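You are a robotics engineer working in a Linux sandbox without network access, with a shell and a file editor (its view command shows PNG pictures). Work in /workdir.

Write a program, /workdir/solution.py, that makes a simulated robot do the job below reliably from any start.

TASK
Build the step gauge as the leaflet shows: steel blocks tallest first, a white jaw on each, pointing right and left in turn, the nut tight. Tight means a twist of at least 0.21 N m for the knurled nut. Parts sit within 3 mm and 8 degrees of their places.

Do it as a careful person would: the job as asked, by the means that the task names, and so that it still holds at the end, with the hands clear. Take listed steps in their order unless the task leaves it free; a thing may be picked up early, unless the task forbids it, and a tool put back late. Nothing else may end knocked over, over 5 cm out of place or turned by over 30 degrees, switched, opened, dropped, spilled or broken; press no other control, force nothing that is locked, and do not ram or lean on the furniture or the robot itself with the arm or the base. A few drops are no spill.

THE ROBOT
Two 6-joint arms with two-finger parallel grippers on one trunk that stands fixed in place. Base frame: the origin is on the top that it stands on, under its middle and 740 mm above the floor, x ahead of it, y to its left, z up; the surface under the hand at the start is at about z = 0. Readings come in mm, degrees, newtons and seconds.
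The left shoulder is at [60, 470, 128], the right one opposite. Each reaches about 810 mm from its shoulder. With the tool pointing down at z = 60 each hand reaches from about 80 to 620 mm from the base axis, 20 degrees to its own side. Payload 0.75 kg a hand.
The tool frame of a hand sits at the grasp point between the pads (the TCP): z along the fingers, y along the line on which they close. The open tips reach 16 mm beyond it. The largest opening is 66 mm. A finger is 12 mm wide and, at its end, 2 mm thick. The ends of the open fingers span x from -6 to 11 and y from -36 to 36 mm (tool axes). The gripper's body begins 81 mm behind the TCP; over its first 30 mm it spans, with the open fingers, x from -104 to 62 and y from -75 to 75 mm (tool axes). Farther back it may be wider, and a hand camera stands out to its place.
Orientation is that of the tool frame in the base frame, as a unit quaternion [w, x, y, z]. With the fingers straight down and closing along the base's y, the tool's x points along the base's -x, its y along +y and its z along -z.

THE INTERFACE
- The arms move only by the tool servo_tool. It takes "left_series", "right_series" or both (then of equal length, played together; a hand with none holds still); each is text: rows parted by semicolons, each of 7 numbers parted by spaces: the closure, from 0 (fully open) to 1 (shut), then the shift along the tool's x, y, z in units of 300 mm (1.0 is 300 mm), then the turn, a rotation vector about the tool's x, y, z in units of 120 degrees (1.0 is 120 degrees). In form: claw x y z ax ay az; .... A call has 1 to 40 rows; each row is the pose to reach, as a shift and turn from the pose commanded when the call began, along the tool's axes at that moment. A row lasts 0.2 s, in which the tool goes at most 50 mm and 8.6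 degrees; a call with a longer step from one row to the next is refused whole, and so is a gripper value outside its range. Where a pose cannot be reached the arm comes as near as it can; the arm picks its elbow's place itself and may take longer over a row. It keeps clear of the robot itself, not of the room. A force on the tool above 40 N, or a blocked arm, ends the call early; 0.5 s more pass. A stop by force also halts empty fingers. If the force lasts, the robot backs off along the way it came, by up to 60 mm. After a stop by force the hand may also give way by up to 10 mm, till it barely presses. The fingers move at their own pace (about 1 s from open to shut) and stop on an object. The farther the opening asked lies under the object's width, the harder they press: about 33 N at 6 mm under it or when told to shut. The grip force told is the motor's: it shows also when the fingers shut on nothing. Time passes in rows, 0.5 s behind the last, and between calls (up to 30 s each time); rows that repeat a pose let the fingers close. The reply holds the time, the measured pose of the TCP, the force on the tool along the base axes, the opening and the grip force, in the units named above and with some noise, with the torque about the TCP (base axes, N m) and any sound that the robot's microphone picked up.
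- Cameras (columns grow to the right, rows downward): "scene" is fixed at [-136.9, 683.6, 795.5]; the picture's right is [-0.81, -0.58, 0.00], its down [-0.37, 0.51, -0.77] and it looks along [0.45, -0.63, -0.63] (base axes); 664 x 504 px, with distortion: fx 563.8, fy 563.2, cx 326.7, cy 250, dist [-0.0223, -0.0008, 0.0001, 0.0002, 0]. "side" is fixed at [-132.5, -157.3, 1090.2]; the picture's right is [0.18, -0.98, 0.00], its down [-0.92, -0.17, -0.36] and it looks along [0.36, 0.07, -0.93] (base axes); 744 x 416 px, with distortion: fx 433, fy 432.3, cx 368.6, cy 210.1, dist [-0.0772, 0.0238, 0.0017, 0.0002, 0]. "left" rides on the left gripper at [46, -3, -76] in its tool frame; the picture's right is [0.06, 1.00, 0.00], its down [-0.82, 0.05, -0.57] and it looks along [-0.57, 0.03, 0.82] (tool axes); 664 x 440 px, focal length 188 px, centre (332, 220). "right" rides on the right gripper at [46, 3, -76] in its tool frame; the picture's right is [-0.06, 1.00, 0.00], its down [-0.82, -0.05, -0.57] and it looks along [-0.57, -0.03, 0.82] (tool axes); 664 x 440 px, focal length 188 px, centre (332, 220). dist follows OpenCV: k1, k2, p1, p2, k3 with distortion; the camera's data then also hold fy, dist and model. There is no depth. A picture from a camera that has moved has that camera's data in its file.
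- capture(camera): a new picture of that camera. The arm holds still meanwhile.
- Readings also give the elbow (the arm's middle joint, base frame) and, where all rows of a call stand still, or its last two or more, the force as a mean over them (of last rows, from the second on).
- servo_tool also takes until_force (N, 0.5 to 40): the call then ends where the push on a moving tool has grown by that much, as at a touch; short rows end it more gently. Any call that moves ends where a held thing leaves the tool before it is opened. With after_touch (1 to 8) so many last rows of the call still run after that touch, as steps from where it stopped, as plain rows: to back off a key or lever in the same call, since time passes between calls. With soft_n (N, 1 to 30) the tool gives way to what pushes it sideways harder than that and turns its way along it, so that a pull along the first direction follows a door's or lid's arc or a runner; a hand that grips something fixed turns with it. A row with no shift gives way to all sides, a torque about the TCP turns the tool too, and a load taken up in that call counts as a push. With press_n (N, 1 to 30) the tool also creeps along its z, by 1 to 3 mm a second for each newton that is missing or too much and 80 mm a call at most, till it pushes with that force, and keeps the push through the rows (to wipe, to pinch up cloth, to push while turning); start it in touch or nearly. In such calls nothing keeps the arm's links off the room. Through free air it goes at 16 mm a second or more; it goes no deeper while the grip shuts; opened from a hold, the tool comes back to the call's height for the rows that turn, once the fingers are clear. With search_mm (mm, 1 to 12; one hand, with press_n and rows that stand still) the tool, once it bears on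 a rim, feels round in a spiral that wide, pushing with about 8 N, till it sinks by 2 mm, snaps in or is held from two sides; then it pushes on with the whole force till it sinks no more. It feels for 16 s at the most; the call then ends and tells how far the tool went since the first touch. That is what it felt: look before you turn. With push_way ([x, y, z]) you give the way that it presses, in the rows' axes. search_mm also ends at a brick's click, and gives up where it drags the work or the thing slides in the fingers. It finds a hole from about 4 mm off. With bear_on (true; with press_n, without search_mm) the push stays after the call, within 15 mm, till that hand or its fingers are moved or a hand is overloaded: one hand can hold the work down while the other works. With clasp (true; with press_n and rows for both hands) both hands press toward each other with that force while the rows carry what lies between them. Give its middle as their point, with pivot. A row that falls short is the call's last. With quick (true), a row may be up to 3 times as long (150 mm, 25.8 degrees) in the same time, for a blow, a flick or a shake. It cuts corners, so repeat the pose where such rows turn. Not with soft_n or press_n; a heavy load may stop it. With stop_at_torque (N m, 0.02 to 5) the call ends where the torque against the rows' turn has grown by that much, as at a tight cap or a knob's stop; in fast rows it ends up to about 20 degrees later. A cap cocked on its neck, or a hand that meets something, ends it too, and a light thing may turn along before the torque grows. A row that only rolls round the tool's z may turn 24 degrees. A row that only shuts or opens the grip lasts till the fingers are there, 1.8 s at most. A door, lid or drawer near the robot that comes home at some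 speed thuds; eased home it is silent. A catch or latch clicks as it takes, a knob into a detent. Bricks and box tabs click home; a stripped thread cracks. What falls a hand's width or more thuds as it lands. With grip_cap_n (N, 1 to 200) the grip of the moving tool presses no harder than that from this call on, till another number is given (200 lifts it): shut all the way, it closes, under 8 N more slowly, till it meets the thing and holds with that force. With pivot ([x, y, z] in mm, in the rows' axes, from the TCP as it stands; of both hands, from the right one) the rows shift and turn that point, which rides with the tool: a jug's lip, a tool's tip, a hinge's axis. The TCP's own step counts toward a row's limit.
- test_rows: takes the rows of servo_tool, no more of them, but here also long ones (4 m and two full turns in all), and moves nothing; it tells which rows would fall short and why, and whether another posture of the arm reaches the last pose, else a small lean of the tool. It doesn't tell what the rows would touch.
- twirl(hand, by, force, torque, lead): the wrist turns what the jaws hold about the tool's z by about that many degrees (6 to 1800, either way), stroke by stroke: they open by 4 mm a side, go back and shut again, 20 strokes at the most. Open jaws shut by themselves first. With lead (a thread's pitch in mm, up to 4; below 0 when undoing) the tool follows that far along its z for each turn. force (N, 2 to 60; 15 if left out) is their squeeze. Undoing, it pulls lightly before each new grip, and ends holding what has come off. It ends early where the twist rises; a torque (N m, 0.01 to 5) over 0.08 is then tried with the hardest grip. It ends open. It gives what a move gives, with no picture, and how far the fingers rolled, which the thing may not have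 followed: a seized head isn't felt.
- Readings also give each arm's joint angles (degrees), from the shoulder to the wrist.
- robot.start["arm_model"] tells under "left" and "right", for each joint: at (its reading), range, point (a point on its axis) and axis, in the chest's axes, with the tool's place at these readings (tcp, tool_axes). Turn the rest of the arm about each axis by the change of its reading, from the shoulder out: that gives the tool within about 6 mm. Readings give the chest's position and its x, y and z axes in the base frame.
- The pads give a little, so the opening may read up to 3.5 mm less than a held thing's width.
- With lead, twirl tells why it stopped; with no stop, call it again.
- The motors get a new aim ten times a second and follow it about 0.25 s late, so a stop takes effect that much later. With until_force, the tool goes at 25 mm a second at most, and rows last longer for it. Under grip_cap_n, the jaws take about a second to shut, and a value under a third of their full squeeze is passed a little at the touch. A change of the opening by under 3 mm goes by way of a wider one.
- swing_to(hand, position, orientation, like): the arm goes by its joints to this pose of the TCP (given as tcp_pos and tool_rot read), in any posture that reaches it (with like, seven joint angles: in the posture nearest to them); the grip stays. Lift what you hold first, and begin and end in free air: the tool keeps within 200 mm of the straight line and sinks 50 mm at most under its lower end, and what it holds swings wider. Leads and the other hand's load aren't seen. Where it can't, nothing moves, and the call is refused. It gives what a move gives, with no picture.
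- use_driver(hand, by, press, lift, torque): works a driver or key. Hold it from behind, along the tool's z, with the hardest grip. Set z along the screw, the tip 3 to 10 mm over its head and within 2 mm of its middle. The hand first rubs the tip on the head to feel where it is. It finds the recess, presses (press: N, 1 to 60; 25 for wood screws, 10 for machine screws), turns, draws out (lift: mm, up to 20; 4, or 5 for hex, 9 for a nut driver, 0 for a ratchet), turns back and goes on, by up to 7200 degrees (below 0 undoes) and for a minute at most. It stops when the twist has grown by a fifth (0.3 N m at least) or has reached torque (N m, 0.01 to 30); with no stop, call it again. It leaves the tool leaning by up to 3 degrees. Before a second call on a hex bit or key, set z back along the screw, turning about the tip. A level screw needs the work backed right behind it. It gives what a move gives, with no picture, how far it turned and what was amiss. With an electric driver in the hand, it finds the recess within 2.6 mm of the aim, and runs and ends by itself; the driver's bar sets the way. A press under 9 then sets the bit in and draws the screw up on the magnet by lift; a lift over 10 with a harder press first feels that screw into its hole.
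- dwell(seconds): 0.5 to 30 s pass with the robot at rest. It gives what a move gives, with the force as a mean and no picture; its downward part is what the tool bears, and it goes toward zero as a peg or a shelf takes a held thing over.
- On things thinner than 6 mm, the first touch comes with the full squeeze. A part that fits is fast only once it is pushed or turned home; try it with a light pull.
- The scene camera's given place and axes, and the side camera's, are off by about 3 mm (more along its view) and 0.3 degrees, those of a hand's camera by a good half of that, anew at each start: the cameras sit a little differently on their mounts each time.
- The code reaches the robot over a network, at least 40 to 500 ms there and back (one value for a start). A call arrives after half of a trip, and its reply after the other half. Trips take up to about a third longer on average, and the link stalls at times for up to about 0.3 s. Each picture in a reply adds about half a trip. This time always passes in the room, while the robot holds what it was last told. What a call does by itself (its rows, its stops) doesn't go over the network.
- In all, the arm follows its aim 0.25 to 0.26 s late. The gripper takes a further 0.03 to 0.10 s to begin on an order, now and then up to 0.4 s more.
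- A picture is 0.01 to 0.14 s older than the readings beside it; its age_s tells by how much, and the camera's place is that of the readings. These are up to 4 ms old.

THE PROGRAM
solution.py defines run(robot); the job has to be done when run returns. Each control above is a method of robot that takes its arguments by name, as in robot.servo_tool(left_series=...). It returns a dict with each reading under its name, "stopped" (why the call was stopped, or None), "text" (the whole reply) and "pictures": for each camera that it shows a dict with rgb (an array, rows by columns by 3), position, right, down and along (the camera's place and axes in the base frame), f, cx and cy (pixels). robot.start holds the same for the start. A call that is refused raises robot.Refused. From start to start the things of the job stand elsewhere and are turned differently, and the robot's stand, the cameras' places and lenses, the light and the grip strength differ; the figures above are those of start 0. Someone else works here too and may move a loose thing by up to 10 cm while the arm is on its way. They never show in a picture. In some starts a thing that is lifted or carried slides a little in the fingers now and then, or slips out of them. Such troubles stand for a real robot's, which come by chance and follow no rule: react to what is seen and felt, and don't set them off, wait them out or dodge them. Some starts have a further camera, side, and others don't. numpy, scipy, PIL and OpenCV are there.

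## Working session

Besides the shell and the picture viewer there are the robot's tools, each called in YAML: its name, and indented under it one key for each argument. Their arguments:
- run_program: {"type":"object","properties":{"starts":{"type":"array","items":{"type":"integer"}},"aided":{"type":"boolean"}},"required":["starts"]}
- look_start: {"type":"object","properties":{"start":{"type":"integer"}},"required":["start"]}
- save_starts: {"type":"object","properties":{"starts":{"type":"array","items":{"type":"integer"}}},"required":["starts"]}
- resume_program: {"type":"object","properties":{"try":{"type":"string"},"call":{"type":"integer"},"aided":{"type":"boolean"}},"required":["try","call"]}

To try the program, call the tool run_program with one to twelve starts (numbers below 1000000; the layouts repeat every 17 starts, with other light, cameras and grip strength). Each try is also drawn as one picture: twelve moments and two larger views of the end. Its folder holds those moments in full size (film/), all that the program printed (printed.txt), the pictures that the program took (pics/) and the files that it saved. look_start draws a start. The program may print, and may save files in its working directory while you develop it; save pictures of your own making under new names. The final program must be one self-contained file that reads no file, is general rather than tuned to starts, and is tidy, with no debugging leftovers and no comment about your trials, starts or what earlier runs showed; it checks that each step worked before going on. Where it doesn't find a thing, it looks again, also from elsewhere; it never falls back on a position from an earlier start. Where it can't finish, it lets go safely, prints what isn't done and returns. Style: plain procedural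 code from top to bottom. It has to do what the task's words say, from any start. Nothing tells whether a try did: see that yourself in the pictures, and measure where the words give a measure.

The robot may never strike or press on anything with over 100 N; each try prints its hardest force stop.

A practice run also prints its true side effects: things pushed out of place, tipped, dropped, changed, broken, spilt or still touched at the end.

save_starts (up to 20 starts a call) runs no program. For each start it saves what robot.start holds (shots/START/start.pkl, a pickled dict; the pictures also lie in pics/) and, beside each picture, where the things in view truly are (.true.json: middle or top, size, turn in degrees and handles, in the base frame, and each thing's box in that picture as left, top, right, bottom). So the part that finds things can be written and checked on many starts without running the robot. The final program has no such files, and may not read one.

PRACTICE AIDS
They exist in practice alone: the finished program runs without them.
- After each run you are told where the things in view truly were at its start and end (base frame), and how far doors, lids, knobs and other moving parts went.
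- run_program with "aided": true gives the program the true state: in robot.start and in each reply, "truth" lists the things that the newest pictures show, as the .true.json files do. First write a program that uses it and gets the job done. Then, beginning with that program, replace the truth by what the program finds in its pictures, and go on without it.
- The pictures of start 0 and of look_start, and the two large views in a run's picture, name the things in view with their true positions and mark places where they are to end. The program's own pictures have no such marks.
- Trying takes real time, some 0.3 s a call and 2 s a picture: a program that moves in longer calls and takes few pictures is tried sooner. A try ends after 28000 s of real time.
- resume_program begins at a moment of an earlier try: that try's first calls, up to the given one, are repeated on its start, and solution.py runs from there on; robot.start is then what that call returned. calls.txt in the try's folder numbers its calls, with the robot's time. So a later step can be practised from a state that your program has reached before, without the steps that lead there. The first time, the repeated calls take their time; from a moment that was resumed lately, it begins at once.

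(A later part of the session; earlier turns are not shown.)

```bash
cd /workdir && cat src/p2_arm.py src/p3_see.py
```

```text
# ---------------------------------------------------------------- arms
# The six joints: turn, shoulder, elbow, forearm roll, wrist bend, wrist roll.

UPPER_ARM, FOREARM, HAND, ELBOW_SKEW = 305.94, 300.0, 200.0, 11.31
JOINT_LOW = np.array([-150, -95, 27, -100, 12, -166])
JOINT_HIGH = np.array([150, 64, 156, 100, 121, 166])
FRICTION = np.array([0.12, 0.62, 0.33, 0.08, 0.1, 0.15])  # first guess of each joint's dead band
WIDEST = 66.0
CRUISE = 290  # at this height the fingers clear everything on the table
DOWN = about_y(180)


def links(arm, joints):
    """Poses of the elbow, the wrist and the tool."""
    elbow = (frame(arm.shoulder, (0, 0, joints[0])) @ about_y(joints[1] + ELBOW_SKEW)
             @ frame((0, 0, UPPER_ARM), (0, joints[2] - ELBOW_SKEW, 0)))
    wrist = elbow @ frame((0, 0, FOREARM), (0, 0, joints[3])) @ about_y(joints[4])
    return elbow, wrist, wrist @ frame((0, 0, HAND), (0, 0, joints[5]))


def tool_at(arm, joints):
    return links(arm, joints)[2]


def joints_for(arm, pose):
    wrist = pose[:3, 3] - HAND * pose[:3, 2] - arm.shoulder
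    span = norm(wrist)
    slope = np.degrees(np.arctan2(np.hypot(wrist[0], wrist[1]), wrist[2]))
    upper, fore = (slope + sign * np.degrees(np.arccos(min(1, (a * a + span * span - b * b) / (2 * a * span))))
                   for sign, a, b in ((-1, UPPER_ARM, FOREARM), (1, FOREARM, UPPER_ARM)))
    rest = (about_y(-fore) @ about_z(-heading(wrist)) @ pose)[:3, :3]
    return np.array([heading(wrist), upper - ELBOW_SKEW, fore - upper + ELBOW_SKEW, heading(rest[:, 2]),
                     lean_of(rest), heading((-rest[2, 0], rest[2, 1]))])


def joint_room(joints):
    return min((joints - JOINT_LOW).min(), (JOINT_HIGH - joints).min())


def make_arm(robot, name):
    start = robot.start
    shoulder = np.add(start["chest position"], start["arm_model"][name]["point"][1]).round()
    arm = Record(robot=robot, name=name, shoulder=shoulder, offsets=np.zeros(6), opening=WIDEST,
                 friction=FRICTION, camera=None, load=None, hold=None)
    note(arm, start)
    arm.goal = arm.read
    arm.home = joints_for(arm, shift(290, shoulder[1], CRUISE) @ DOWN)
    return arm


def note(arm, reply):
    """Take in the readings of a reply."""
    w, *axis = reply[arm.name + "_tool_rot"]
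    angle = 2 * np.degrees(np.arctan2(norm(axis), w))
    arm.read_pose = frame(reply[arm.name + "_tcp_pos"], np.array(axis) * angle / max(norm(axis), 1e-9))
    arm.read = joints_for(arm, arm.read_pose)
    arm.width = reply[arm.name + "_gripper_width"]
    arm.reply = reply


def joints_now(arm):
    return arm.read + arm.offsets


def tool_now(arm):
    return tool_at(arm, joints_now(arm))


def aim_for(arm, read):
    """The pose to command so that the arm, sagging at the shoulder, comes to these readings."""
    return tool_at(arm, read - [0, 0.4 + 1.3 * np.sin(np.radians(read[1] + ELBOW_SKEW)), 0.3, 0, 0, 0])


def send(arm, start, aims, **options):
    """Play the aims as rows; start is the pose commanded before."""
    while aims:
        steps = (inverse(start) @ aim for aim in aims[:40])
        steps = list(itertools.takewhile(lambda step: norm(turn_of(step)) < 165, steps))
        rows = [[1 - arm.opening / WIDEST, *(s[:3, 3] / 300), *(turn_of(s) / 120)] for s in steps]
        text = ";".join(" ".join(f"{value:.5f}" for value in row) for row in rows)
        note(arm, arm.robot.servo_tool(**{arm.name + "_series": text}, **options))
        if arm.reply["stopped"]:
            arm.goal = arm.read
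            return False
        start, aims = aims[len(steps) - 1], aims[len(steps):]
    return True


def follow(arm, path, pace=30, free=True, **options):
    """Move through true joint angles, leading each joint by its dead band and easing off at the end.

    In free air the move counts from where the arm is, which removes its last error;
    in touch it counts from the last goal, so that no push builds up unseen."""
    first = arm.read if free else arm.goal
    here, aims = first, []
    for there in path:
        there = there - arm.offsets
        step = inverse(tool_at(arm, here)) @ tool_at(arm, there)
        swing = there - here
        count = int(max(norm(step[:3, 3]) / pace, norm(turn_of(step)) / 6.5, np.abs(swing).max() / 6.5,
                        np.abs(swing[:3]).max() / 2.5)) + 1
        lead = arm.friction * np.clip(swing / 0.06, -1, 1)
        aims += [aim_for(arm, here + swing * (k + 1) / count + lead) for k in range(count)]
        here = there
    aims += [aims[-1], aims[-1], aim_for(arm, here)]
    rows, last = [], aim_for(arm, first)
    for aim in aims:
        step = inverse(last) @ aim
        count = int(max(norm(step[:3, 3]) / 48, norm(turn_of(step)) / 8.3)) + 1
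        rows += [between(last, aim, (k + 1) / count) for k in range(count)]
        last = aim
    arm.goal = here
    done = send(arm, aim_for(arm, first), rows, **options)
    if done and free and np.abs(here - first).max() < 12:
        short = np.clip((here - arm.read) * np.sign(swing), -0.3, 0.3) * (np.abs(swing) > 0.15)
        arm.friction = np.clip(arm.friction + 0.2 * short, 0.2 * FRICTION, 1.6 * FRICTION)
    return done


def straight(arm, goal, pace=30, free=True, **options):
    """Move the tool in a straight line."""
    start = tool_at(arm, (arm.read if free else arm.goal) + arm.offsets)
    count = int(norm(goal[:3, 3] - start[:3, 3]) / 20) + 1
    path = [joints_for(arm, between(start, goal, (k + 1) / count)) for k in range(count)]
    if np.abs(np.diff([joints_now(arm)] + path, axis=0)).max() > 90:
        raise Trouble(f"the {arm.name} arm cannot move straight to where it is needed")
    return follow(arm, path, pace, free, **options)


def settle(arm, goal, within=0.6, tries=3):
    """Bring the tool onto a nearby pose in free air."""
    for _ in range(tries):
        miss = inverse(goal) @ tool_now(arm)
        if norm(miss[:3, 3]) < within and norm(turn_of(miss)) < within:
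            break
        straight(arm, goal, pace=12)


def set_fingers(arm, opening, **options):
    arm.opening = opening
    send(arm, np.eye(4), [np.eye(4)] * 3, **options)


# ---------------------------------------------------------------- pictures

FINGER = [solid([(x, side * y, z) for x, z, thick in ((-3, 17.5, 3.5), (11, 17.5, 3.5), (-17, -60, 24),
                                                      (29, -45, 24), (29, -64, 24))
                 for y in (-1, thick)]) for side in (-1, 1)]


def tone_of(light):
    """Edges are placed in linear light, but weighed on this evener scale."""
    return 3.6 * light ** 0.227


def make_shot(picture):
    axes = np.array([picture["right"], picture["down"], picture["along"]], float).T
    u, _, v = np.linalg.svd(axes)
    pose = frame(picture["position"])
    pose[:3, :3] = u @ v
    light = cv2.GaussianBlur(((picture["rgb"].astype(np.float32) + 10) / 265) ** 2.2, (0, 0), 0.6)
    return Record(pose=pose, focal=np.array([picture["f"], picture.get("fy", picture["f"])]),
                  centre=np.array([picture["cx"], picture["cy"]]) - 0.5, lens=picture.get("dist"),
                  rgb=picture["rgb"], light=light, tone=tone_of(light), blind=[], edge_maps=None, materials=None)


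def look(arm):
    """A picture from the hand, placed by the calibrated arm; the fingers are masked."""
    shot = make_shot(arm.robot.capture(camera=arm.name)["pictures"][arm.name])
    if arm.camera is None:
        arm.camera = inverse(arm.read_pose) @ shot.pose
        arm.told = arm.camera
    arm.read_pose = shot.pose @ inverse(arm.told)
    arm.read = joints_for(arm, arm.read_pose)
    shot.arm, shot.read, shot.width = arm, arm.read, arm.width
    place_shot(shot)
    return shot


def place_shot(shot):
    shot.tool = tool_at(shot.arm, shot.read + shot.arm.offsets)
    shot.pose = shot.tool @ shot.arm.camera
    shot.blind = [placed(finger, shot.tool @ shift(0, side * shot.width / 2, 0))
                  for finger, side in zip(FINGER, (-1, 1))]


def project(shot, points):
    local = (points - shot.pose[:3, 3]) @ shot.pose[:3, :3]
    flat = local[..., :2] / np.maximum(local[..., 2:], 1.0)
    if shot.lens is not None:
        k1, k2, p1, p2, k3 = shot.lens
        x, y = flat[..., :1], flat[..., 1:]
        r2 = np.minimum(x * x + y * y, 2)
        flat = flat * (1 + k1 * r2 + k2 * r2 ** 2 + k3 * r2 ** 3) + np.concatenate(
            [2 * p1 * x * y + p2 * (r2 + 2 * x * x), p1 * (r2 + 2 * y * y) + 2 * p2 * x * y], -1)
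    return flat * shot.focal + shot.centre


def hidden(points, eye, planes, shrink=0.0):
    """Which points have the convex solid between them and the eye."""
    a = points @ planes[:, :3].T + (planes[:, 3] + shrink)
    b = planes[:, :3] @ eye + planes[:, 3] + shrink
    share = a / (a - b + 1e-9)
    enter = np.where(a > 0, np.where(b > 0, 2, share), 0).max(1)
    leave = np.where((b > 0) & (a <= 0), share, 1).min(1)
    return enter < leave


def in_view(shot, points, others=()):
    pixels = project(shot, points)
    seen = ((pixels > 2) & (pixels < np.array(shot.tone.shape[1::-1]) - 3)).all(1)
    for planes in shot.blind + list(others):
        seen &= ~hidden(points, shot.pose[:3, 3], planes)
    return seen


def solids_of(things):
    return [placed(planes, thing.pose) for thing in things for planes in thing.shape.solids]


def outline(shot, shape, pose, others=()):
    """Middles and half spans of the shape's edge pieces that this picture shows."""
    eye = carry(inverse(pose), shot.pose[:3, 3])
    edges = [shape.edges]
    for radius, low, high, pieces in shape.posts:
        spread = np.arccos(min(1, radius / np.hypot(eye[0], eye[1])))
        for angle in np.arctan2(eye[1], eye[0]) + np.array([spread, -spread]):
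            x, y = radius * np.cos(angle), radius * np.sin(angle)
            edges.append(line((x, y, low), (x, y, high), pieces))
    edges = np.vstack(edges)
    for planes in shape.solids:
        edges = edges[~hidden(edges[:, :3], eye, planes, 0.3)]
    points = carry(pose, edges[:, :3])
    seen = in_view(shot, points, others)
    return points[seen], edges[seen, 3:] @ pose[:3, :3].T


def match_edges(shot, points, spans, nudge, reach):
    """For each edge piece: its normal, the distance to the picture's edge, and the trust in it."""
    pixels = project(shot, points)
    along = project(shot, points + spans) - pixels
    length = norm(along) + 1e-9
    normal = np.stack([-along[:, 1], along[:, 0]], 1) / length[:, None]
    limit = max(2, np.ceil(2 * reach)) + 1
    steps = np.arange(-limit, limit + 0.1, 0.5)
    probes = ((pixels + nudge)[:, None, None] + steps[None, :, None, None] * normal[:, None, None]
              + np.array([-0.7, 0, 0.7])[None, None, :, None] * along[:, None, None])
    lights = cv2.remap(shot.light, probes.reshape(len(points), -1, 2).astype(np.float32), None,
                       cv2.INTER_LINEAR, borderMode=cv2.BORDER_REPLICATE)
    lights = lights.reshape(len(points), len(steps), 3, 3).mean(2)
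    slope, tones = norm(lights[:, 2:] - lights[:, :-2]), tone_of(lights)
    before, here, after = slope[:, :-2], slope[:, 1:-1], slope[:, 2:]
    is_peak = (here > before) & (here >= after)
    places = steps[2:-2] + 0.25 * is_peak * (before - after) / np.minimum(before - 2 * here + after, -1e-9)
    peak = norm(tones[:, 3:-1] - tones[:, 1:-3])
    near = np.exp(-0.5 * (places / reach) ** 2) * is_peak
    best = (np.arange(len(points)), (near * (peak + 0.1) * peak ** 2 / (peak ** 2 + 0.01)).argmax(1))
    trust = near[best] * peak[best] ** 2 / (peak[best] ** 2 + 0.004)
    return pixels, normal, places[best], trust, np.minimum(1, length / 1.5)


def fit(shots, shape, guess, turn_slack, slack, start=None, axes=np.eye(4), others=(), pivot=None,
        reaches=(3, 2.5, 2, 1.5, 1, 1)):
    """Fit a shape's edges to the pictures; gives the pose and the share of edges found.

    The slacks tell how far the pose may lie from the guess, about and along the given axes.
    With several pictures each may also be nudged by a pixel or two."""
    pose = guess if start is None else start
    pivot = shape.middle if pivot is None else pivot
    axes = axes[:3, :3]
    nudges = np.zeros((len(shots), 2))
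    stiffness = 1 / np.concatenate([np.broadcast_to(turn_slack, 3), np.broadcast_to(slack, 3),
                                    np.full(nudges.size, 1.2 if len(shots) > 1 else 1e-3)]) ** 2
    score = 0.0
    for reach in reaches:
        middle, blocks = carry(pose, pivot), []
        for k, shot in enumerate(shots):
            points, spans = outline(shot, shape, pose, others)
            if len(points) < 4:
                continue
            pixels, normal, miss, trust, size = match_edges(shot, points, spans, nudges[k], reach)
            gain = ((project(shot, points + 0.1 * np.eye(3)[:, None]) - pixels) * normal).sum(2).T * 10
            rows = np.zeros((len(points), len(stiffness)))
            rows[:, :3] = np.radians(np.cross(points - middle, gain)) @ axes
            rows[:, 3:6] = gain @ axes
            rows[:, 6 + 2 * k:8 + 2 * k] = normal
            blocks.append((rows, miss, trust, size))
        if not blocks:
            return guess, 0.0
        rows, miss, trust, size = (np.concatenate(part) for part in zip(*blocks))
        drift = np.concatenate([turn_of(pose @ inverse(guess)) @ axes,
                                (middle - carry(guess, pivot)) @ axes, nudges.ravel()])
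        step = np.zeros(len(stiffness))
        for spread in (1.5, 0.7, 0.4):
            weighed = rows.T * (3 * trust * size / (1 + ((miss - rows @ step) / (spread * reach)) ** 2))
            step = np.linalg.solve(weighed @ rows + np.diag(stiffness), weighed @ miss - stiffness * drift)
        pose = frame(axes @ step[3:6]) @ turned(pose, axes @ step[:3], middle)
        nudges += step[6:].reshape(-1, 2)
        score = (trust * size).sum() / (size.sum() + 3)
    return pose, score


def support(shots, shape, pose, others=()):
    """Edges found less edges missed: a fair measure between poses that show different numbers of edges."""
    total = 0.0
    for shot in shots:
        points, spans = outline(shot, shape, pose, others)
        if len(points):
            *_, trust, size = match_edges(shot, points, spans, 0, 1)
            total += size @ (trust - 0.3)
    return total


def edge_maps(shot):
    """Edge strength for eight directions, smeared a little."""
    if shot.edge_maps is None:
        dx, dy = (cv2.Sobel(shot.tone, cv2.CV_32F, *order, scale=0.125) for order in ((1, 0), (0, 1)))
        across = [norm(dx * np.float32(np.cos(a)) + dy * np.float32(np.sin(a))) for a in np.arange(8) * np.pi / 8]
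        clean = [np.maximum(across[k - 4] - across[k], 0) for k in range(8)]
        shot.edge_maps = np.array([cv2.GaussianBlur(e * e / (e * e + 0.01), (0, 0), 1.0) for e in clean])
    return shot.edge_maps


def scan(shots, shape, pose, moves, others=()):
    """The best of many small moves of a pose, by the edges that it then lies on."""
    total, count, middle = np.zeros(len(moves)), 3, carry(pose, shape.middle)
    for shot in shots:
        points, spans = outline(shot, shape, pose, others)
        maps, pixels = edge_maps(shot), project(shot, points)
        along = project(shot, points + spans) - pixels
        way = np.round(heading(along.T) / 22.5).astype(int) % 8
        at = np.round(pixels[:, None] + project(shot, middle + moves) - project(shot, middle)).astype(int)
        size = np.minimum(1, norm(along) / 1.5)
        total += size @ maps[way[:, None], at[..., 1].clip(0, maps.shape[1] - 1), at[..., 0].clip(0, maps.shape[2] - 1)]
        count += size.sum()
    return frame(moves[total.argmax()]) @ pose, total.max() / count


def table_moves(radius, step):
    steps = np.arange(-radius, radius + 0.1, step)
    return grid(steps, steps, [0])


def best_few(results, count):
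    return sorted(results, key=lambda result: -result[1])[:count]
```

```bash
cd /workdir && cat src/p4_plan.py src/p5_cal.py src/p6_a_survey.py
```

```text
# ---------------------------------------------------------------- keeping clear

def box_points(low, high, step=14):
    points = grid(*(np.linspace(a, b, int((b - a) / step) + 2) for a, b in zip(low, high)))
    return points[((points == low) | (points == high)).any(1)]


HAND_POINTS = np.vstack([box_points(*box) for box in (
    ((-15, -75, -112), (15, 75, -81)), ((-35, -45, -108), (-15, 45, -98)), ((-104, -26, -140), (-55, 26, -106)),
    ((15, -9, -90), (62, 9, -68)))] + [box_points((-38, -32, -235), (28, 32, -112), 20)])
FINGER_POINTS = np.array([(x, y, z) for z in (15.5, 12, 8, 2, -6, -16, -28, -40, -52, -66, -80)
                          for x in np.linspace(max(-25, 0.34 * (z - 20)), min(27, 0.28 * (48 - z)), 4)
                          for y in (0, min(21, 2 + 0.3 * (15.5 - z)))])
FOREARM_POINTS = box_points((-32, -38, 60), (32, 38, FOREARM + 25), 24)


def finger_points(opening):
    one = FINGER_POINTS + (0, opening / 2, 0)
    return np.vstack([one, one * (1, -1, 1)])


def gaps(points, thing):
    """Distance of each point from a thing's boxes; below 0 inside."""
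    local = carry(inverse(thing.pose), points)
    outs = [np.maximum(low - local, local - high) for low, high in thing.shape.boxes]
    return np.min([norm(np.maximum(out, 0)) + np.minimum(out.max(1), 0) for out in outs], 0)


def distance(points, things):
    """Least distance of the points from the things and from the table."""
    least = points[:, 2].min()
    low, high = points.min(0), points.max(0)
    for thing in things:
        if max((thing.low - high).max(), (low - thing.high).max()) < max(least, 0):
            least = min(least, gaps(points, thing).min())
    return least


def make_thing(shape, pose):
    thing = Record(shape=shape)
    move_thing(thing, pose)
    return thing


def move_thing(thing, pose):
    corners = carry(pose, grid(*zip(thing.shape.low, thing.shape.high)))
    thing.pose, thing.low, thing.high, thing.middle = pose, corners.min(0), corners.max(0), corners.mean(0)


def body_room(arm, joints, things):
    """Free room round the gripper's body and the forearm."""
    elbow, _, tool = links(arm, joints)
    return distance(np.vstack([carry(tool, HAND_POINTS), carry(elbow, FOREARM_POINTS)]), things)


def free_room(arm, joints, things, opening, cargo=None):
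    """Free room round the whole hand, with the points of what it carries."""
    points = finger_points(opening) if cargo is None else np.vstack([finger_points(opening), cargo])
    return min(body_room(arm, joints, things), distance(carry(tool_at(arm, joints), points), things))


def cargo_points(shape, hold):
    return carry(hold, box_points(shape.low, shape.high, 10))


def lifted(arm, joints):
    """The joints themselves, then poses above them, drawn in toward the shoulder if need be."""
    pose = tool_at(arm, joints)
    inward = (arm.shoulder - pose[:3, 3]) * (1, 1, 0)
    inward /= norm(inward)
    poses = [frame(inward * pull + (0, 0, lift)) @ pose
             for lift, pull in ((30, 0), (30, 40), (70, 0), (70, 70), (130, 0), (130, -50), (130, 110),
                                (200, 0), (200, -70), (200, 80), (200, 180), (20, 120), (60, 200))]
    stops = [joints_for(arm, p) for p in poses if p[2, 3] < 340]
    return [joints] + [s for s in stops if joint_room(s) > 0 and abs(s[5] - joints[5]) < 90]


def travel(arm, goal, things):
    """Go to a pose by the shortest way that keeps clear of the things."""
    first, last = joints_now(arm), joints_for(arm, goal)
    cargo = None if arm.load is None else cargo_points(arm.load, arm.hold)
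    opening = max(arm.opening, arm.width)
    known = {}

    def room(joints):
        return free_room(arm, joints, things, opening, cargo)

    def length(a, b):
        return np.abs(b - a) @ (9, 9, 6, 3, 3, 1.2)

    def leg(a, b):
        key = a.tobytes() + b.tobytes()
        if key not in known:
            known[key] = 0
            for share in np.linspace(0, 1, int(length(a, b) / 22) + 3)[1:]:
                joints = a + share * (b - a)
                wanted = min(25, *(start + 0.08 * length(joints, end) - 3 for end, start in ends))
                known[key] = min(known[key], room(joints) - wanted)
                if known[key] < -12:
                    break
        return known[key]

    ends = [(first, room(first)), (last, room(last))]
    ways = [[first, a, b, last] for a in lifted(arm, first) for b in lifted(arm, last)]
    ways += [[first, a, arm.home, b, last] for _, a, b, _ in ways]
    ways.sort(key=lambda way: sum(map(length, way, way[1:])))
    best, best_lack = None, -12
    for way in ways:
        lack = 0
        for a, b in zip(way, way[1:]):
            if lack > best_lack and a is not b:
                lack = min(lack, leg(a, b))
        if lack > best_lack:
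            best, best_lack = way, lack
        if lack == 0:
            break
    if best is None:
        raise Trouble(f"no clear way for the {arm.name} arm")
    for a, b in zip(best, best[1:]):
        if a is not b and not follow(arm, [b]):
            raise Trouble(f"the {arm.name} arm was stopped on its way")
    settle(arm, goal, within=3, tries=2)


def fixture(name, pose, *boxes):
    return make_thing(make_shape(name, [np.zeros((0, 6))], [box_solid(*box) for box in boxes], boxes), pose)


def make_cell(robot):
    """All that is known: the robot's own frame, and a space to keep out of till the things in it are found."""
    arms = [make_arm(robot, name) for name in ("left", "right")]
    foot = [((-x, -y, 0), (x, y, 88)) for x, y in ((112, 28), (100, 58), (82, 82), (58, 100), (28, 112))]
    column = ((-40, -40, 0), (40, 40, 190))
    own = [fixture("mast", np.eye(4), ((-60, -40, 0), (52, 40, 70)), ((-85, -55, 0), (30, 55, 130)),
                   ((-130, -40, 130), (5, 40, 700)))]
    own += [fixture("pedestal", frame(arm.shoulder * (1, 1, 0)), column, *foot) for arm in arms]
    unseen = fixture("unseen", np.eye(4), ((0, -350, 0), (800, 350, 200)), ((400, -560, 0), (800, 560, 265)))
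    return Record(robot=robot, arms=arms, frame=own, leaflet=unseen, base=unseen, boards=[], parts=[], built=[])


def obstacles(cell, but=None):
    things = cell.frame + cell.boards + [cell.leaflet, cell.base] + cell.built + cell.parts
    return [thing for thing in things if thing is not but]


def park(cell, arm):
    if np.abs(joints_now(arm) - arm.home).max() > 6:
        travel(arm, tool_at(arm, arm.home), obstacles(cell))


def go(cell, arm, goal, more=()):
    """Travel to a pose, with the other arm out of the way."""
    for other in cell.arms:
        if other is not arm:
            park(cell, other)
    travel(arm, goal, obstacles(cell) + list(more))


def viewpoints(arm, target, span, leans, things, margin):
    """Tool poses, in reach and clear of things, from which the target lies straight ahead of the camera."""
    side, poses = heading(arm.shoulder - target), []
    for way, lean, roll in grid((0, -45, 45, -90, 90), leans, (0, -50, 50, -100, 100)):
        pose = (frame(target, (0, 0, side + way)) @ about_y(lean) @ about_z(180 + roll - way) @ DOWN
                @ shift(-46, 0, 76 - span))
        joints = joints_for(arm, pose)
        if joint_room(joints) > 8 and free_room(arm, joints, things, WIDEST) > margin:
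            poses.append(pose)
    return poses


def spread_out(arm, poses, count):
    """A few of the poses, as different as can be, in the order of the wrist's roll."""
    joints = np.array([joints_for(arm, pose) for pose in poses]).reshape(-1, 6) * (2, 1, 1, 1.5, 1.5, 0.5)
    chosen = [0][:len(poses)]
    while len(chosen) < min(count, len(poses)):
        chosen.append(norm(joints[:, None] - joints[chosen]).min(1).argmax())
    return [poses[k] for k in sorted(chosen, key=lambda k: joints[k, 5])]

# ---------------------------------------------------------------- calibration

FINGER_OUTLINE = [((9.1, 15.1), (-1.2, 15.3), 3), ((-1.2, 15.3), (-13.1, -55.3), 14),
                  ((4.7, -6.5), (-5.1, -57.3), 10), ((4.7, -6.5), (15.8, -47.6), 6), ((9.1, 15.1), (27.4, -42.8), 10)]
OPEN_FINGERS = make_shape("fingers", [line((a[0], y, a[1]), (b[0], y, b[1]), pieces) for y in (-33, 33)
                                      for a, b, pieces in FINGER_OUTLINE], [], [((-1, -33, -30), (9, 33, 15))])


def camera_by_fingers(arm, shots):
    """Where the camera sits on the hand, from how it sees the open fingers."""
    views = [Record(**{**vars(shot), "pose": arm.told, "blind": []}) for shot in shots]
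    lens = arm.told[:3, 3]
    fits = [fit([view], OPEN_FINGERS, np.eye(4), 0.2, 3, start=frame(move), pivot=lens, reaches=(5, 4, 3, 2, 1.5, 1, 1))
            for view in views for move in grid((-1.5, 1.5), (-1.5, 1.5), (-2, 2))]
    good = [pose for pose, score in fits if score > 0.9 * best_few(fits, 1)[0][1]]
    return inverse(frame(np.median([p[:3, 3] for p in good], 0), np.median([turn_of(p) for p in good], 0))) @ arm.told


def sight_base(shot, guess, others=(), radius=40):
    """The base as a hand's picture shows it, when the hand's pose is known only roughly."""
    leans = (-5, -2.5, 0, 2.5, 5) if radius > 20 else (-1.5, 0, 1.5)
    moves = table_moves(radius, 2.5)
    found = [scan([shot], BASE, turned(guess, turn, guess[:3, 3]), moves, others)
             for turn in grid(leans, leans, (-6, -2, 2, 6) if radius > 20 else (-2, 0, 2))]
    return best_few([fit([shot], BASE, pose, 6, 15, others=others, reaches=(4, 3, 3, 2, 2, 1.5, 1, 1))
                     for pose, _ in best_few(found, 8)], 1)[0]


def adjust(arms, views, anchor, anchor_slack):
    """Find the joints' offsets and the base's pose that agree with all views of the base."""
    def base_pose(values):
        return shift(*values[:2], 0) @ anchor @ about_z(values[2])

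    def misses(values):
        offsets = dict(zip((arm.name for arm in arms), values[3:].reshape(-1, 6)))
        result = [values / np.concatenate([anchor_slack] + [(3, 0.7, 0.7, 4, 3, 3)] * len(arms))]
        for view in views:
            arm = view.shot.arm
            camera = tool_at(arm, view.shot.read + offsets[arm.name]) @ arm.camera
            miss = inverse(base_pose(values)) @ camera @ view.seen
            result += [turn_of(miss) / 0.4, (carry(miss, BASE.middle) - BASE.middle) / 1.6]
        return np.concatenate(result)

    rough = least_squares(misses, np.zeros(3 + 6 * len(arms)), loss="soft_l1").x
    values = least_squares(misses, rough, loss="cauchy", f_scale=2).x
    for arm, offsets in zip(arms, values[3:].reshape(-1, 6)):
        arm.offsets = offsets
    return base_pose(values), norm(misses(values)[len(values):].reshape(-1, 6))


def calibrate(cell, anchor_slack):
    """Each hand looks at the base from several sides; the arms' errors follow from that."""
    anchor, views = cell.base.pose, []
    for arm in cell.arms:
        goals = viewpoints(arm, carry(anchor, (0, 5, 55)), 250, (20, 32, 45), obstacles(cell), 45)
        shots = []
        for goal in spread_out(arm, goals, 5):
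            go(cell, arm, goal)
            shots.append(look(arm))
        arm.camera = camera_by_fingers(arm, shots[:3])
        for shot in shots:
            place_shot(shot)
            pose, score = sight_base(shot, anchor)
            views.append(Record(shot=shot, seen=inverse(shot.pose) @ pose, score=score))
    pose, misses = adjust(cell.arms, [view for view in views if view.score > 0.5], anchor, anchor_slack)
    for view in views:
        place_shot(view.shot)
        again, score = sight_base(view.shot, pose, radius=10)
        if score > view.score - 0.03:
            view.seen, view.score = inverse(view.shot.pose) @ again, score
    views = [view for view in views if view.score > 0.5]
    pose, misses = adjust(cell.arms, views, anchor, anchor_slack)
    move_thing(cell.base, pose)
    for view in views:
        place_shot(view.shot)
    return views, misses


# ---------------------------------------------------------------- surveying the table

def rise_home(cell):
    for arm in cell.arms:
        tool = tool_now(arm)
        follow(arm, [joints_for(arm, shift(0, 0, max(0, CRUISE - tool[2, 3])) @ tool)])
        follow(arm, [arm.home])


def survey(cell, variant=0):
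    """Pictures of the whole table from high above; each variant takes them from other places."""
    shots, (swing, stretch) = [], ((0, 0), (-9, -35), (8, -60))[variant % 3]
    for arm in cell.arms:
        inward = -np.sign(arm.shoulder[1])
        for turn, reach, lean, roll in ((10, 290, 0, 90), (25, 420, 10, 0), (48, 470, 15, 0), (70, 410, 10, 0),
                                        (50, 260, 0, 0), (92, 290, 0, -90)):
            go(cell, arm, frame(arm.shoulder * (1, 1, 0), (0, 0, inward * (turn + swing)))
               @ frame((reach + stretch, 0, CRUISE + 10), (0, -lean, 0)) @ about_z(inward * roll) @ DOWN)
            shots.append(look(arm))
        park(cell, arm)
    return shots


def fixed_shots(robot):
    return [make_shot(robot.capture(camera=name)["pictures"][name])
            for name in ("scene", "side") if name in robot.start["pictures"]]


MAP_STEP = 3
MAP_X, MAP_Y = np.arange(-120, 780, MAP_STEP), np.arange(-570, 571, MAP_STEP)
MAP_POINTS = grid(MAP_X, MAP_Y, [0])
TABLE, WOOD, BRASS, PALE, DARK, ELSE = range(6)
# Red and blue against green, in logarithms and as they differ from the table's top.
TINTS = np.array([(0, 0), (0.55, -0.13), (0.5, -0.57), (0.28, 0.21)], np.float32)


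def materials(shot):
    """What each pixel shows, by its colour beside the table's."""
    if shot.materials is None:
        red, green, blue = np.log(shot.rgb.astype(np.float32) + 10).transpose(2, 0, 1)
        colour = cv2.GaussianBlur(np.dstack([red - green, blue - green, green]), (0, 0), 0.7)
        points = MAP_POINTS[(MAP_POINTS[:, 0] > 0) & (MAP_POINTS[:, 0] < 450)][::37]
        column, row = project(shot, points[facing(shot, points)]).astype(int).T
        samples = colour[row, column]
        colour -= np.median(samples[samples[:, 0] < np.percentile(samples[:, 0], 10) + 0.1], 0)
        apart = norm(colour[:, :, None, :2] - TINTS)
        shot.materials = np.where(apart.min(2) > 0.35, ELSE, apart.argmin(2))
        shot.materials[(shot.materials == PALE) & (colour[..., 2] < -0.15)] = DARK
    return shot.materials


def facing(shot, points):
    """Which points a picture shows at a useful angle."""
    rays = points - shot.pose[:3, 3]
    good = rays @ getattr(shot, "tool", shot.pose)[:3, 2] > 0.57 * norm(rays)
    good[good] = in_view(shot, points[good])
    return good


def overhead(shots, height, others=()):
    """For each material, a map of the share of pictures that show it at this height.

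    Near pictures count most, and where they show one of the other solids they don't count."""
    points = MAP_POINTS + (0, 0, height)
    votes = np.zeros((len(points), ELSE + 1), np.float32)
    for shot in shots:
        eye, seen = shot.pose[:3, 3], np.flatnonzero(facing(shot, points))
        for planes in others:
            seen = seen[~hidden(eye + (points[seen] - eye) * eye[2] / (eye[2] - height), eye, planes, -5)]
        column, row = project(shot, points[seen]).round().astype(int).T
        votes[seen, materials(shot)[row, column]] += (400 / norm(points[seen] - eye)) ** 6
    total = votes.sum(1).reshape(len(MAP_X), -1)
    return votes.T.reshape(-1, *total.shape) / (total + 1e-9)


def rectangle_fits(field, length, width, rim):
    """For each place of a map, how well a rectangle stands out there from its rim, and at which angle."""
    reach = int((np.hypot(length, width) / 2 + 2 * rim) / MAP_STEP)
    offsets = grid(*[np.arange(-reach, reach + 1) * MAP_STEP] * 2, [0])
    angles, responses = np.arange(0, 90 if length == width else 180, min(15, 600 // length + 2)), []
    for angle in angles:
        out = (np.abs(carry(about_z(-angle), offsets)[:, :2]) - (length / 2, width / 2)).max(1)
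        inner, outer = out < 0, (out > 0.2 * rim) & (out < rim)
        kernel = (inner / inner.sum() - outer / outer.sum()).reshape(2 * reach + 1, -1)
        responses.append(cv2.filter2D(field.astype(np.float32), -1, kernel, borderType=cv2.BORDER_CONSTANT))
    return np.max(responses, 0).ravel(), angles[np.argmax(responses, 0).ravel()]


def rectangles(field, length, width, rim, count=1):
    """The poses and strengths of the best rectangles of this size in a map."""
    response, angles = rectangle_fits(field, length, width, rim)
    found = []
    for _ in range(count):
        k = response.argmax()
        found.append((frame(MAP_POINTS[k], (0, 0, angles[k])), response[k]))
        response[norm(MAP_POINTS - MAP_POINTS[k]) < width] = -1
    return found


def fit_flat(shots, shape, guess, radius, others=()):
    """Fit a thing that stands on the table, from a rough guess."""
    found = [scan(shots, shape, guess @ about_z(angle), table_moves(radius, 2), others) for angle in range(-6, 7, 2)]
    return best_few([fit(shots, shape, pose, (0.3, 0.3, 4), (8, 8, 2), others=others)
                     for pose, _ in best_few(found, 2)], 1)[0]


def flat(pose):
    return frame((*pose[:2, 3], 0), (0, 0, heading(pose[:, 0])))


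def clear_of(things, margin):
    """A map that is true farther than the margin from the things."""
    return np.all([gaps(MAP_POINTS, thing) > margin for thing in things], 0).reshape(len(MAP_X), -1)


def find_leaflet(cell, shots):
    shares = overhead(shots, 0)
    pose, _ = rectangles(shares[PALE] - shares[TABLE] - shares[WOOD], 420, 193, 30)[0]
    pose = pose if pose[:3, 1] @ pose[:3, 3] > 0 else pose @ about_z(180)
    cell.leaflet = make_thing(LEAFLET, pose)


def find_base(cell, shots):
    """Find the dark plate in the hands' pictures, then its edges in the fixed cameras' too; False if it isn't seen."""
    shares = overhead(shots, PLATE_TOP - 5)
    field = (shares[DARK] - 0.5 * shares[TABLE]) * clear_of(cell.frame + [cell.leaflet], 15)
    guess, strength = rectangles(field, 120, 75, 25)[0]
    near = sorted(shots, key=lambda shot: norm(shot.pose[:3, 3] - guess[:3, 3]))[:4]
    views = fixed_shots(cell.robot) + near
    ways = [[fit_flat([view], BASE, guess @ about_z(flip), 30) for view in views] for flip in (0, 180)]
    fits = max(ways, key=lambda way: sum(support([view], BASE, pose) for view, (pose, _) in zip(views, way)))
    log('base %.2f'%strength,[round(sum(support([view], BASE, pose) for view, (pose, _) in zip(views, way))) for way in ways],np.array([f[1] for f in fits])) #DEV
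    good = [pose for pose, score in fits if score > 0.55]
    if strength < 0.6 or len(good) < 2:
        return False
    moves = [inverse(good[0]) @ pose for pose in good]
    middle = frame(np.median([move[:3, 3] for move in moves], 0), np.median([turn_of(move) for move in moves], 0))
    cell.base = make_thing(BASE, flat(good[0] @ middle))
    return True


def find_boards(cell, shots):
    shares = overhead(shots, 10)
    field = (shares[WOOD] - shares[TABLE]) * clear_of(cell.frame + [cell.leaflet], 0)
    cell.boards = []
    for shape in (JAW_BOARD, BLOCK_BOARD):
        pose, strength = rectangles(field, *2 * shape.high[:2], 15)[0]
        if strength > 0.9:
            guesses = [pose, pose @ about_z(90)] if shape is BLOCK_BOARD else [pose]
            pose, score = best_few([fit_flat(shots_of(shots, pose[:3, 3]), shape, guess, 8) for guess in guesses], 1)[0]
            log(shape.name,'%.2f %.2f'%(strength,score)) #DEV
            cell.boards.append(make_thing(shape, flat(pose)))


def shots_of(shots, point, count=3):
    """The nearest pictures that show a point."""
    showing = [shot for shot in shots if facing(shot, np.array([point]))[0]]
    return sorted(showing, key=lambda shot: norm(shot.pose[:3, 3] - point))[:count]


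def patch_map(cell, shots):
    """For each place of the map, how much it looks like the middle of a loose part."""
    others = solids_of([cell.frame[0], cell.leaflet] + cell.built)
    responses = []
    for height in (9, 19, 30, 41):
        shares = overhead(shots, height, others)
        responses += [rectangle_fits(shares[PALE] + 1.2 * shares[BRASS], 18, 18, 12)[0],
                      1.2 * rectangle_fits(shares[PALE], 62, 18, 12)[0] * (height < 25)]
    within = (np.abs(MAP_POINTS[:, :2] - (250, 0)) < (320, 490)).all(1)
    return np.max(responses, 0) * within * clear_of(cell.frame + [cell.leaflet], 8).ravel()
```

```bash
cd /workdir && cat src/p6_b_find.py src/p7_grip.py
```

```text
# ---------------------------------------------------------------- telling parts apart

ORDER = [shape for block in BLOCKS for shape in (block, JAW)] + [NUT]


def tinted(shot):
    """The picture by its colour ratios, in which mirroring steel stands out from what it mirrors."""
    red, green, blue = np.log(shot.rgb.astype(np.float32) + 10).transpose(2, 0, 1)
    tone = cv2.GaussianBlur(np.dstack([2 * (red - green), 2 * (blue - green), 0.3 * green]) + 20, (0, 0), 0.7)
    return Record(**{**vars(shot), "tone": tone, "light": (tone / 3.6) ** (1 / 0.227), "edge_maps": None})


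def resting(shape, turn, place):
    """The shape, turned, with its middle over the place and its lowest corner on the table."""
    pose = turn @ frame(-shape.middle)
    return shift(*place[:2], -make_thing(shape, pose).low[2]) @ pose


def grounds(cell, place, margin):
    """The heights on which something can rest within a margin of this place."""
    levels = {0}
    for thing in cell.boards + [cell.base]:
        local = carry(inverse(thing.pose), place)[:2]
        for low, high in thing.shape.boxes:
            outside = np.maximum(low[:2] - local, local - high[:2]).max()
            if high[2] <= PLATE_TOP and outside < margin:
                levels = {high[2]} if outside < -margin else levels | {high[2]}
    return np.array(sorted(levels))


def judged(shots, shape, pose, others):
    """How well the pictures bear a pose out, when each may shift it a little."""
    fits = [fit([shot], shape, pose, 0.5, 1, others=others, reaches=(2, 1.5, 1)) for shot in shots]
    return Record(shape=shape, pose=pose, each=[one for one, _ in fits], score=np.mean([score for _, score in fits]),
                  merit=sum(support([shot], shape, one, others) for shot, (one, _) in zip(shots, fits)))


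def best_of(findings):
    return max(findings, key=lambda finding: finding.merit)


def search(shots, shape, turns, place, radius, heights, others, lean_slack, keep):
    """Try the shape at these turns round a place, then fit and judge the likeliest."""
    steps = np.arange(-radius, radius + 0.1, 1.5)
    moves = grid(steps, steps, heights)
    found = best_few([scan(shots, shape, resting(shape, turn, place), moves, others) for turn in turns], keep)
    poses = [fit(shots, shape, pose, (lean_slack, lean_slack, 6), (4, 4, 2.5), others=others,
                 reaches=(4, 3, 3, 2, 1.5, 1, 1))[0] for pose, _ in found]
    return [judged(shots, shape, pose, others) for pose in poses]


def hole_merit(shots, finding, turn):
    """How well the pictures show the bore's mouths, with the shape turned about its middle."""
    mouths = Record(edges=finding.shape.edges[-20:], solids=finding.shape.solids, posts=())
    return sum(support([shot], mouths, pose @ turn) for shot, pose in zip(shots, finding.each))


def with_hole_seen(shots, finding, turns):
    """Of the turns that leave a shape's outline as it is, take the one that has its bore in the right place."""
    turns = [turned(np.eye(4), turn, finding.shape.middle) for turn in turns]
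    log('      hole',[round(hole_merit(shots, finding, turn),1) for turn in turns]) #DEV
    finding.pose = finding.pose @ max(turns, key=lambda turn: hole_merit(shots, finding, turn))
    return finding


def identify_jaw(shots, place, others):
    rough = best_of(search(shots, JAW, [about_z(a) for a in range(0, 180, 6)], place, 21, (0, 8, 16), others, 8, 4))
    turns = [about_z(heading(rough.pose[:, 0]) + a) @ about_y(b) @ about_x(c)
             for a, b, c in grid((-5, 0, 5), range(-33, 34, 11), (-32, -16, 0, 16, 32))]
    findings = search(shots, JAW, turns, carry(rough.pose, JAW.middle), 6, (0, 2.5, 5, 8, 12, 16), others, 8, 10)
    return with_hole_seen(shots, best_of(findings + [rough]), [(0, 0, 0), (0, 0, 180)])


def identify_block(cell, shots, shapes, place, others):
    """The best pose for each of these blocks: standing, lying or, failing that, leaning."""
    tints, findings = [tinted(shot) for shot in shots], []
    heights = np.add.outer(grounds(cell, place, 16), (-2, 0, 2)).ravel()
    for shape in shapes:
        for turns in ([about_z(a) for a in range(0, 90, 9)], [about_z(a) @ about_x(90) for a in range(0, 180, 9)]):
            for finding in search(tints, shape, turns, place, 15, heights, others, 1, 2):
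                block = make_thing(shape, finding.pose)
                finding.merit -= 0.3 * np.abs(grounds(cell, block.middle, 5) - block.low[2]).min() ** 2
                findings.append(finding)
    log('      flat %.2f %.0f'%(best_of(findings).score,best_of(findings).merit)) #DEV
    if best_of(findings).score < 0.6:
        turns = [about_z(a) @ about_x(b) for a, b in grid(range(0, 360, 10), (15, 30, 45, 60, 75))]
        for shape in shapes:
            findings += search(tints, shape, turns, place, 12, (0, 3), others, 8, 4)
    best = [best_of([finding for finding in findings if finding.shape is shape]) for shape in shapes]
    return [with_hole_seen(shots, finding, [(0, 0, 0), (90, 0, 0), (0, 90, 0)]) if finding.shape.height == 24 else finding
            for finding in best]


def identify_nut(cell, shots, place, others):
    heights = np.add.outer(grounds(cell, place, 16), (-2, 0, 2)).ravel()
    return best_of(search(shots, NUT, [np.eye(4), about_x(180)], place, 15, heights, others, 2, 2))


def others_near(cell, point, but=None):
    things = cell.boards + [cell.leaflet, cell.base] + cell.built + cell.parts
    return solids_of([thing for thing in things if thing is not but and gaps(np.array([point]), thing)[0] < 120])


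def close_shots(cell, target, span, leans, count):
    """Pictures of a place from several sides, by the nearer hand that is free; the fingers stay above all loose parts."""
    carpet = fixture("carpet", np.eye(4), ((-200, -600, 0), (800, 600, 44)))
    for arm in sorted(cell.arms, key=lambda arm: norm(arm.shoulder - target)):
        goals = viewpoints(arm, target, span, leans, obstacles(cell) + [carpet], 10) if arm.load is None else []
        if len(goals) >= count:
            shots = []
            for goal in spread_out(arm, goals, count):
                go(cell, arm, goal, [carpet])
                shots.append(look(arm))
            return shots
    return []


def examine(cell, place, wanted):
    """Look at a place from near by; gives a finding for each of the wanted shapes that it may be."""
    shots = close_shots(cell, place + (0, 0, 15), 150, (28, 42), 3)
    for s in shots: keep('close %d %d'%tuple(place[:2]),s) #DEV
    return identify(cell, shots, place, wanted) if shots else []


def identify(cell, shots, place, wanted):
    others = [] if not cell.parts else solids_of(cell.parts) + solids_of([cell.base])
    near = (norm(MAP_POINTS - place) < 14).reshape(len(MAP_X), -1)
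    blocks, findings = [shape for shape in BLOCKS if any(shape is one for one in wanted)], []
    if overhead(shots, 16)[BRASS][near].mean() > 0.2:
        findings = [identify_nut(cell, shots, place, others)]
    else:
        findings = [identify_jaw(shots, place, others)]
        if blocks and findings[0].score < 0.7:
            findings = max(findings, identify_block(cell, shots, blocks, place, others), key=lambda some: best_of(some).merit)
    return findings if best_of(findings).score > 0.45 else []


def missing(cell):
    """The shapes that are neither built in, nor held, nor known to lie somewhere."""
    known = [part.shape for part in cell.built + cell.parts] + [arm.load for arm in cell.arms]
    return [shape for k, shape in enumerate(ORDER)
            if sum(shape is one for one in ORDER[:k + 1]) > sum(shape is one for one in known)]


def take_stock(cell, shots):
    """Forget the parts that have gone from their places, and examine new patches till no part is missing."""
    def under(part):
        return gaps(MAP_POINTS + (0, 0, part.middle[2]), part)

    patches = patch_map(cell, shots)
    cell.parts = [part for part in cell.parts if patches[under(part) < 2].max() > 0.45]
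    wanted, blocks = missing(cell), []
    for part in cell.parts:
        patches[under(part) < 12] = 0
    for _ in range(len(wanted) + 6):
        if len(missing(cell)) == len(blocks) or patches.max() < 0.45:
            break
        place = MAP_POINTS[patches.argmax()]
        patches[norm(MAP_POINTS - place) < 20] = 0
        findings = examine(cell, place, wanted)
        log('  patch',place[:2],[(f.shape.name[:3],round(f.merit),round(f.score,2)) for f in findings],'' if not findings else (carry(best_of(findings).pose,best_of(findings).shape.middle).round(),round(heading(best_of(findings).pose[:,0])),round(lean_of(best_of(findings).pose)))) #DEV
        if findings:
            part = make_thing(best_of(findings).shape, best_of(findings).pose)
            patches[under(part) < 12] = 0
            if any(norm(part.middle - other.middle) < 15 for other in cell.parts + [block for block, _ in blocks]):
                continue
            if part.shape is JAW or part.shape is NUT:
                cell.parts.append(part)
            else:
                blocks.append((part, findings))
    if blocks:
        merits = [[finding.merit for finding in findings] for _, findings in blocks]
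        for row, column in zip(*linear_sum_assignment(merits, maximize=True)):
            cell.parts.append(make_thing(blocks[row][1][column].shape, blocks[row][1][column].pose))


# ---------------------------------------------------------------- grips
# A grip is the tool's pose in the part's frame; the fingers close along the part's y.

LOWEST_HOVER = ROD_TOP + 8


def grip_at(along, up, lean, flip, pad=4):
    """The fingertips lie at (along, 0, up), and the hand leans toward the part's +x."""
    return shift(along, 0, up) @ about_y(lean) @ about_z(180 * flip) @ DOWN @ shift(-pad, 0, -15.3)


def grips_of(shape):
    """All grips for a shape, each with a cost."""
    if shape is NUT:
        return [(grip_at(0, 7, lean, 1, 1), abs(lean) * 2) for lean in (0, 20, -20)]
    if shape is JAW:
        choices = [(21, 42, 0), (20, 52, 2), (23, 32, 4), (25, 22, 14), (34, 10, 26), (43, 0, 40), (47, -12, 55),
                   (22, 0, 24), (22, -25, 24), (8, 0, 24), (2, -20, 28)]
        return [(grip_at(along, 1.8 + 5.2 * abs(np.sin(np.radians(lean))) + rise, lean, flip), cost + 5 * rise)
                for along, lean, cost in choices for flip in (0, 1) for rise in (0, 2.5)]
    grips = []
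    for lean, cost in ((30, 0), (18, 0), (44, 8), (60, 16), (0, 8)):
        for rise in (0, 10)[:1 + (shape.height > 20)]:
            up = 2.3 + 5.2 * np.sin(np.radians(lean)) + rise
            grips += [(grip_at(-lean / 15, up, lean, flip), cost + rise + 4 * (1 - flip)) for flip in (0, 1)]
    return grips


def symmetries(shape):
    if shape is NUT:
        return [about_z(angle) for angle in range(0, 360, 20)]
    over = shift(0, 0, shape.height) @ about_x(180)
    spins = [np.eye(4)] if shape is JAW else [about_z(angle) for angle in range(0, 360, 90)]
    return spins + [over @ spin for spin in spins]


def way_out(tool):
    """Straight up, as nearly as the plane between the fingers allows."""
    way = np.array([0, 0, 1]) - tool[2, 1] * tool[:3, 1]
    return way / norm(way)


def table_cost(arm, tool, things, shape):
    """Cost of gripping or releasing a part on the table with this pose, and the opening to use."""
    if tool[2, 2] > -0.55:
        return np.inf, None
    stops = [joints_for(arm, frame(way_out(tool) * rise) @ tool) for rise in (0, 12, 40)]
    reach = min(map(joint_room, stops))
    if reach < 3 or abs(stops[0][5] - stops[2][5]) > 90:
        return np.inf, None
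    body = min(body_room(arm, joints, things) for joints in stops)
    if body < 6:
        return np.inf, None
    for gap, cost in ((9, 0), (6, 3), (3.5, 10)):
        opening = 2 * (shape.high[1] + gap)
        rooms = [distance(carry(tool_at(arm, joints), finger_points(wide)), things)
                 for joints, wide in ((stops[0], opening), (stops[0], 2 * shape.high[1]), (stops[1], opening))]
        if min(rooms) > 0.7:
            return cost + 40 / reach + 80 / body + 0.04 * max(0, lean_of(tool @ DOWN) - 30) ** 1.5, opening
    return np.inf, None


def rod_cost(arm, tool, things, shape, level):
    """Cost of bringing a part down the rod to this tool pose, and how far above it the hand must let go."""
    top = joints_for(arm, shift(0, 0, LOWEST_HOVER - level) @ tool)
    if joint_room(top) < 3 or (shape is NUT and tool[2, 2] > -0.99):
        return np.inf, None
    for drop in range(0, 1 if shape is NUT else max(1, min(49, ROD_TOP - 25 - level)), 6):
        stops = [joints_for(arm, shift(0, 0, rise) @ tool) for rise in np.linspace(drop, max(drop, ROD_TOP - level), 4)]
        reach = min(map(joint_room, stops + [top]))
        if reach < 3 or abs(stops[0][5] - top[5]) > 90:
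            continue
        body = min(body_room(arm, joints, things) for joints in stops)
        fingers = min(distance(carry(tool_at(arm, joints), finger_points(wide)), things)
                      for joints in stops for wide in (2 * shape.high[1], 2 * shape.high[1] + 12))
        if body > 5 and fingers > 0.7:
            return 80 / reach + 60 / body + 6 / fingers + 3 * drop + max(0, 45 - top[2]), drop
    return np.inf, None


def spins_of(cell, shape):
    """How a part is to be turned on the rod; the nut may come at any angle."""
    if shape is NUT:
        return symmetries(NUT)
    jaws = sum(part.shape is JAW for part in cell.built)
    return [about_z(180 * jaws if shape is JAW else -90)]


def cheapest(options, count=1):
    return sorted((option for option in options if option.cost < np.inf), key=lambda option: option.cost)[:count]


def rod_options(cell, shape, things):
    """The arms and grips with which the next part can go onto the rod."""
    level, options = stack_top(cell), []
    for arm, (kind, (grip, cost)) in itertools.product(cell.arms, enumerate(grips_of(shape))):
        for spin in spins_of(cell, shape):
            more, drop = rod_cost(arm, cell.base.pose @ shift(0, 0, level) @ spin @ grip, things, shape, level)
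            options.append(Record(arm=arm, kind=kind, grip=grip, spin=spin, drop=drop, cost=cost + more))
    best = {}
    for option in cheapest(options, None):
        best.setdefault((option.arm.name, option.kind), option)
    return best


def pick_options(cell, part, things):
    options = []
    for arm, (kind, (grip, cost)) in itertools.product(cell.arms, enumerate(grips_of(part.shape))):
        for symmetry in symmetries(part.shape):
            more, opening = table_cost(arm, part.pose @ symmetry @ grip, things, part.shape)
            options.append(Record(arm=arm, kind=kind, grip=grip, symmetry=symmetry, opening=opening, cost=cost + more))
    return cheapest(options, None)


def stack_top(cell):
    return STACK_FOOT + int(sum(part.shape.height for part in cell.built))


def relay_plan(cell, part, things, picks, rods):
    """A free spot where one grip can set the part down and one that suits the rod can take it up."""
    shape, plans = part.shape, []
    puts = list({(pick.arm.name, pick.kind): pick for pick in picks[::-1]}.values())
    puts, takes = cheapest(puts, 6), cheapest(rods.values(), 6)
    middle = (part.pose[:3, 3] + cell.base.pose[:3, 3]) / 2
    spots = grid(np.arange(90, 421, 30), np.arange(-300, 301, 30), [0])
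    rooms = np.min([gaps(spots, thing) for thing in things], 0)
    order = np.argsort(np.abs(spots[:, 1]) + 0.5 * norm(spots - middle) - 2 * np.minimum(rooms, 90))
    for spot in spots[order][rooms[order] > norm(shape.high[:2] - shape.middle[:2]) + 12][:40]:
        for angle in range(0, 360, 30):
            pose = frame(spot, (0, 0, angle)) @ frame(-shape.middle * (1, 1, 0))
            put = cheapest(Record(pick=pick, cost=pick.cost + table_cost(pick.arm, pose @ pick.grip, things, shape)[0])
                           for pick in puts)
            if put:
                spins = symmetries(shape)[::3] if shape is NUT else symmetries(shape)[:len(symmetries(shape)) // 2]
                take = min(rod.cost + table_cost(rod.arm, pose @ spin @ rod.grip, things, shape)[0]
                           for rod in takes for spin in spins)
                plans.append(Record(pick=put[0].pick, spot=pose, rod=None, cost=put[0].cost + min(take, 500)))
        if sum(plan.cost < 500 for plan in plans) > 8:
            break
    return cheapest(plans)


def plan_for(cell, part):
    """How to get a part a step nearer: straight onto the rod, or by way of a spot on the table."""
    things = obstacles(cell, but=part)
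    rods, picks = rod_options(cell, part.shape, things), pick_options(cell, part, things)
    if not rods or not picks:
        raise Trouble(f"no way to handle the {part.shape.name}")
    plans = cheapest(Record(pick=pick, rod=rods[pick.arm.name, pick.kind], spot=None,
                            cost=pick.cost + rods[pick.arm.name, pick.kind].cost)
                     for pick in picks if (pick.arm.name, pick.kind) in rods)
    if not plans or plans[0].cost > cheapest(rods.values())[0].cost + 40:
        relays = relay_plan(cell, part, things, picks, rods)
        plans = plans if plans and (not relays or plans[0].cost < relays[0].cost + 5) else relays
    if not plans:
        raise Trouble(f"no way to bring the {part.shape.name} to the rod")
    return plans[0]
```

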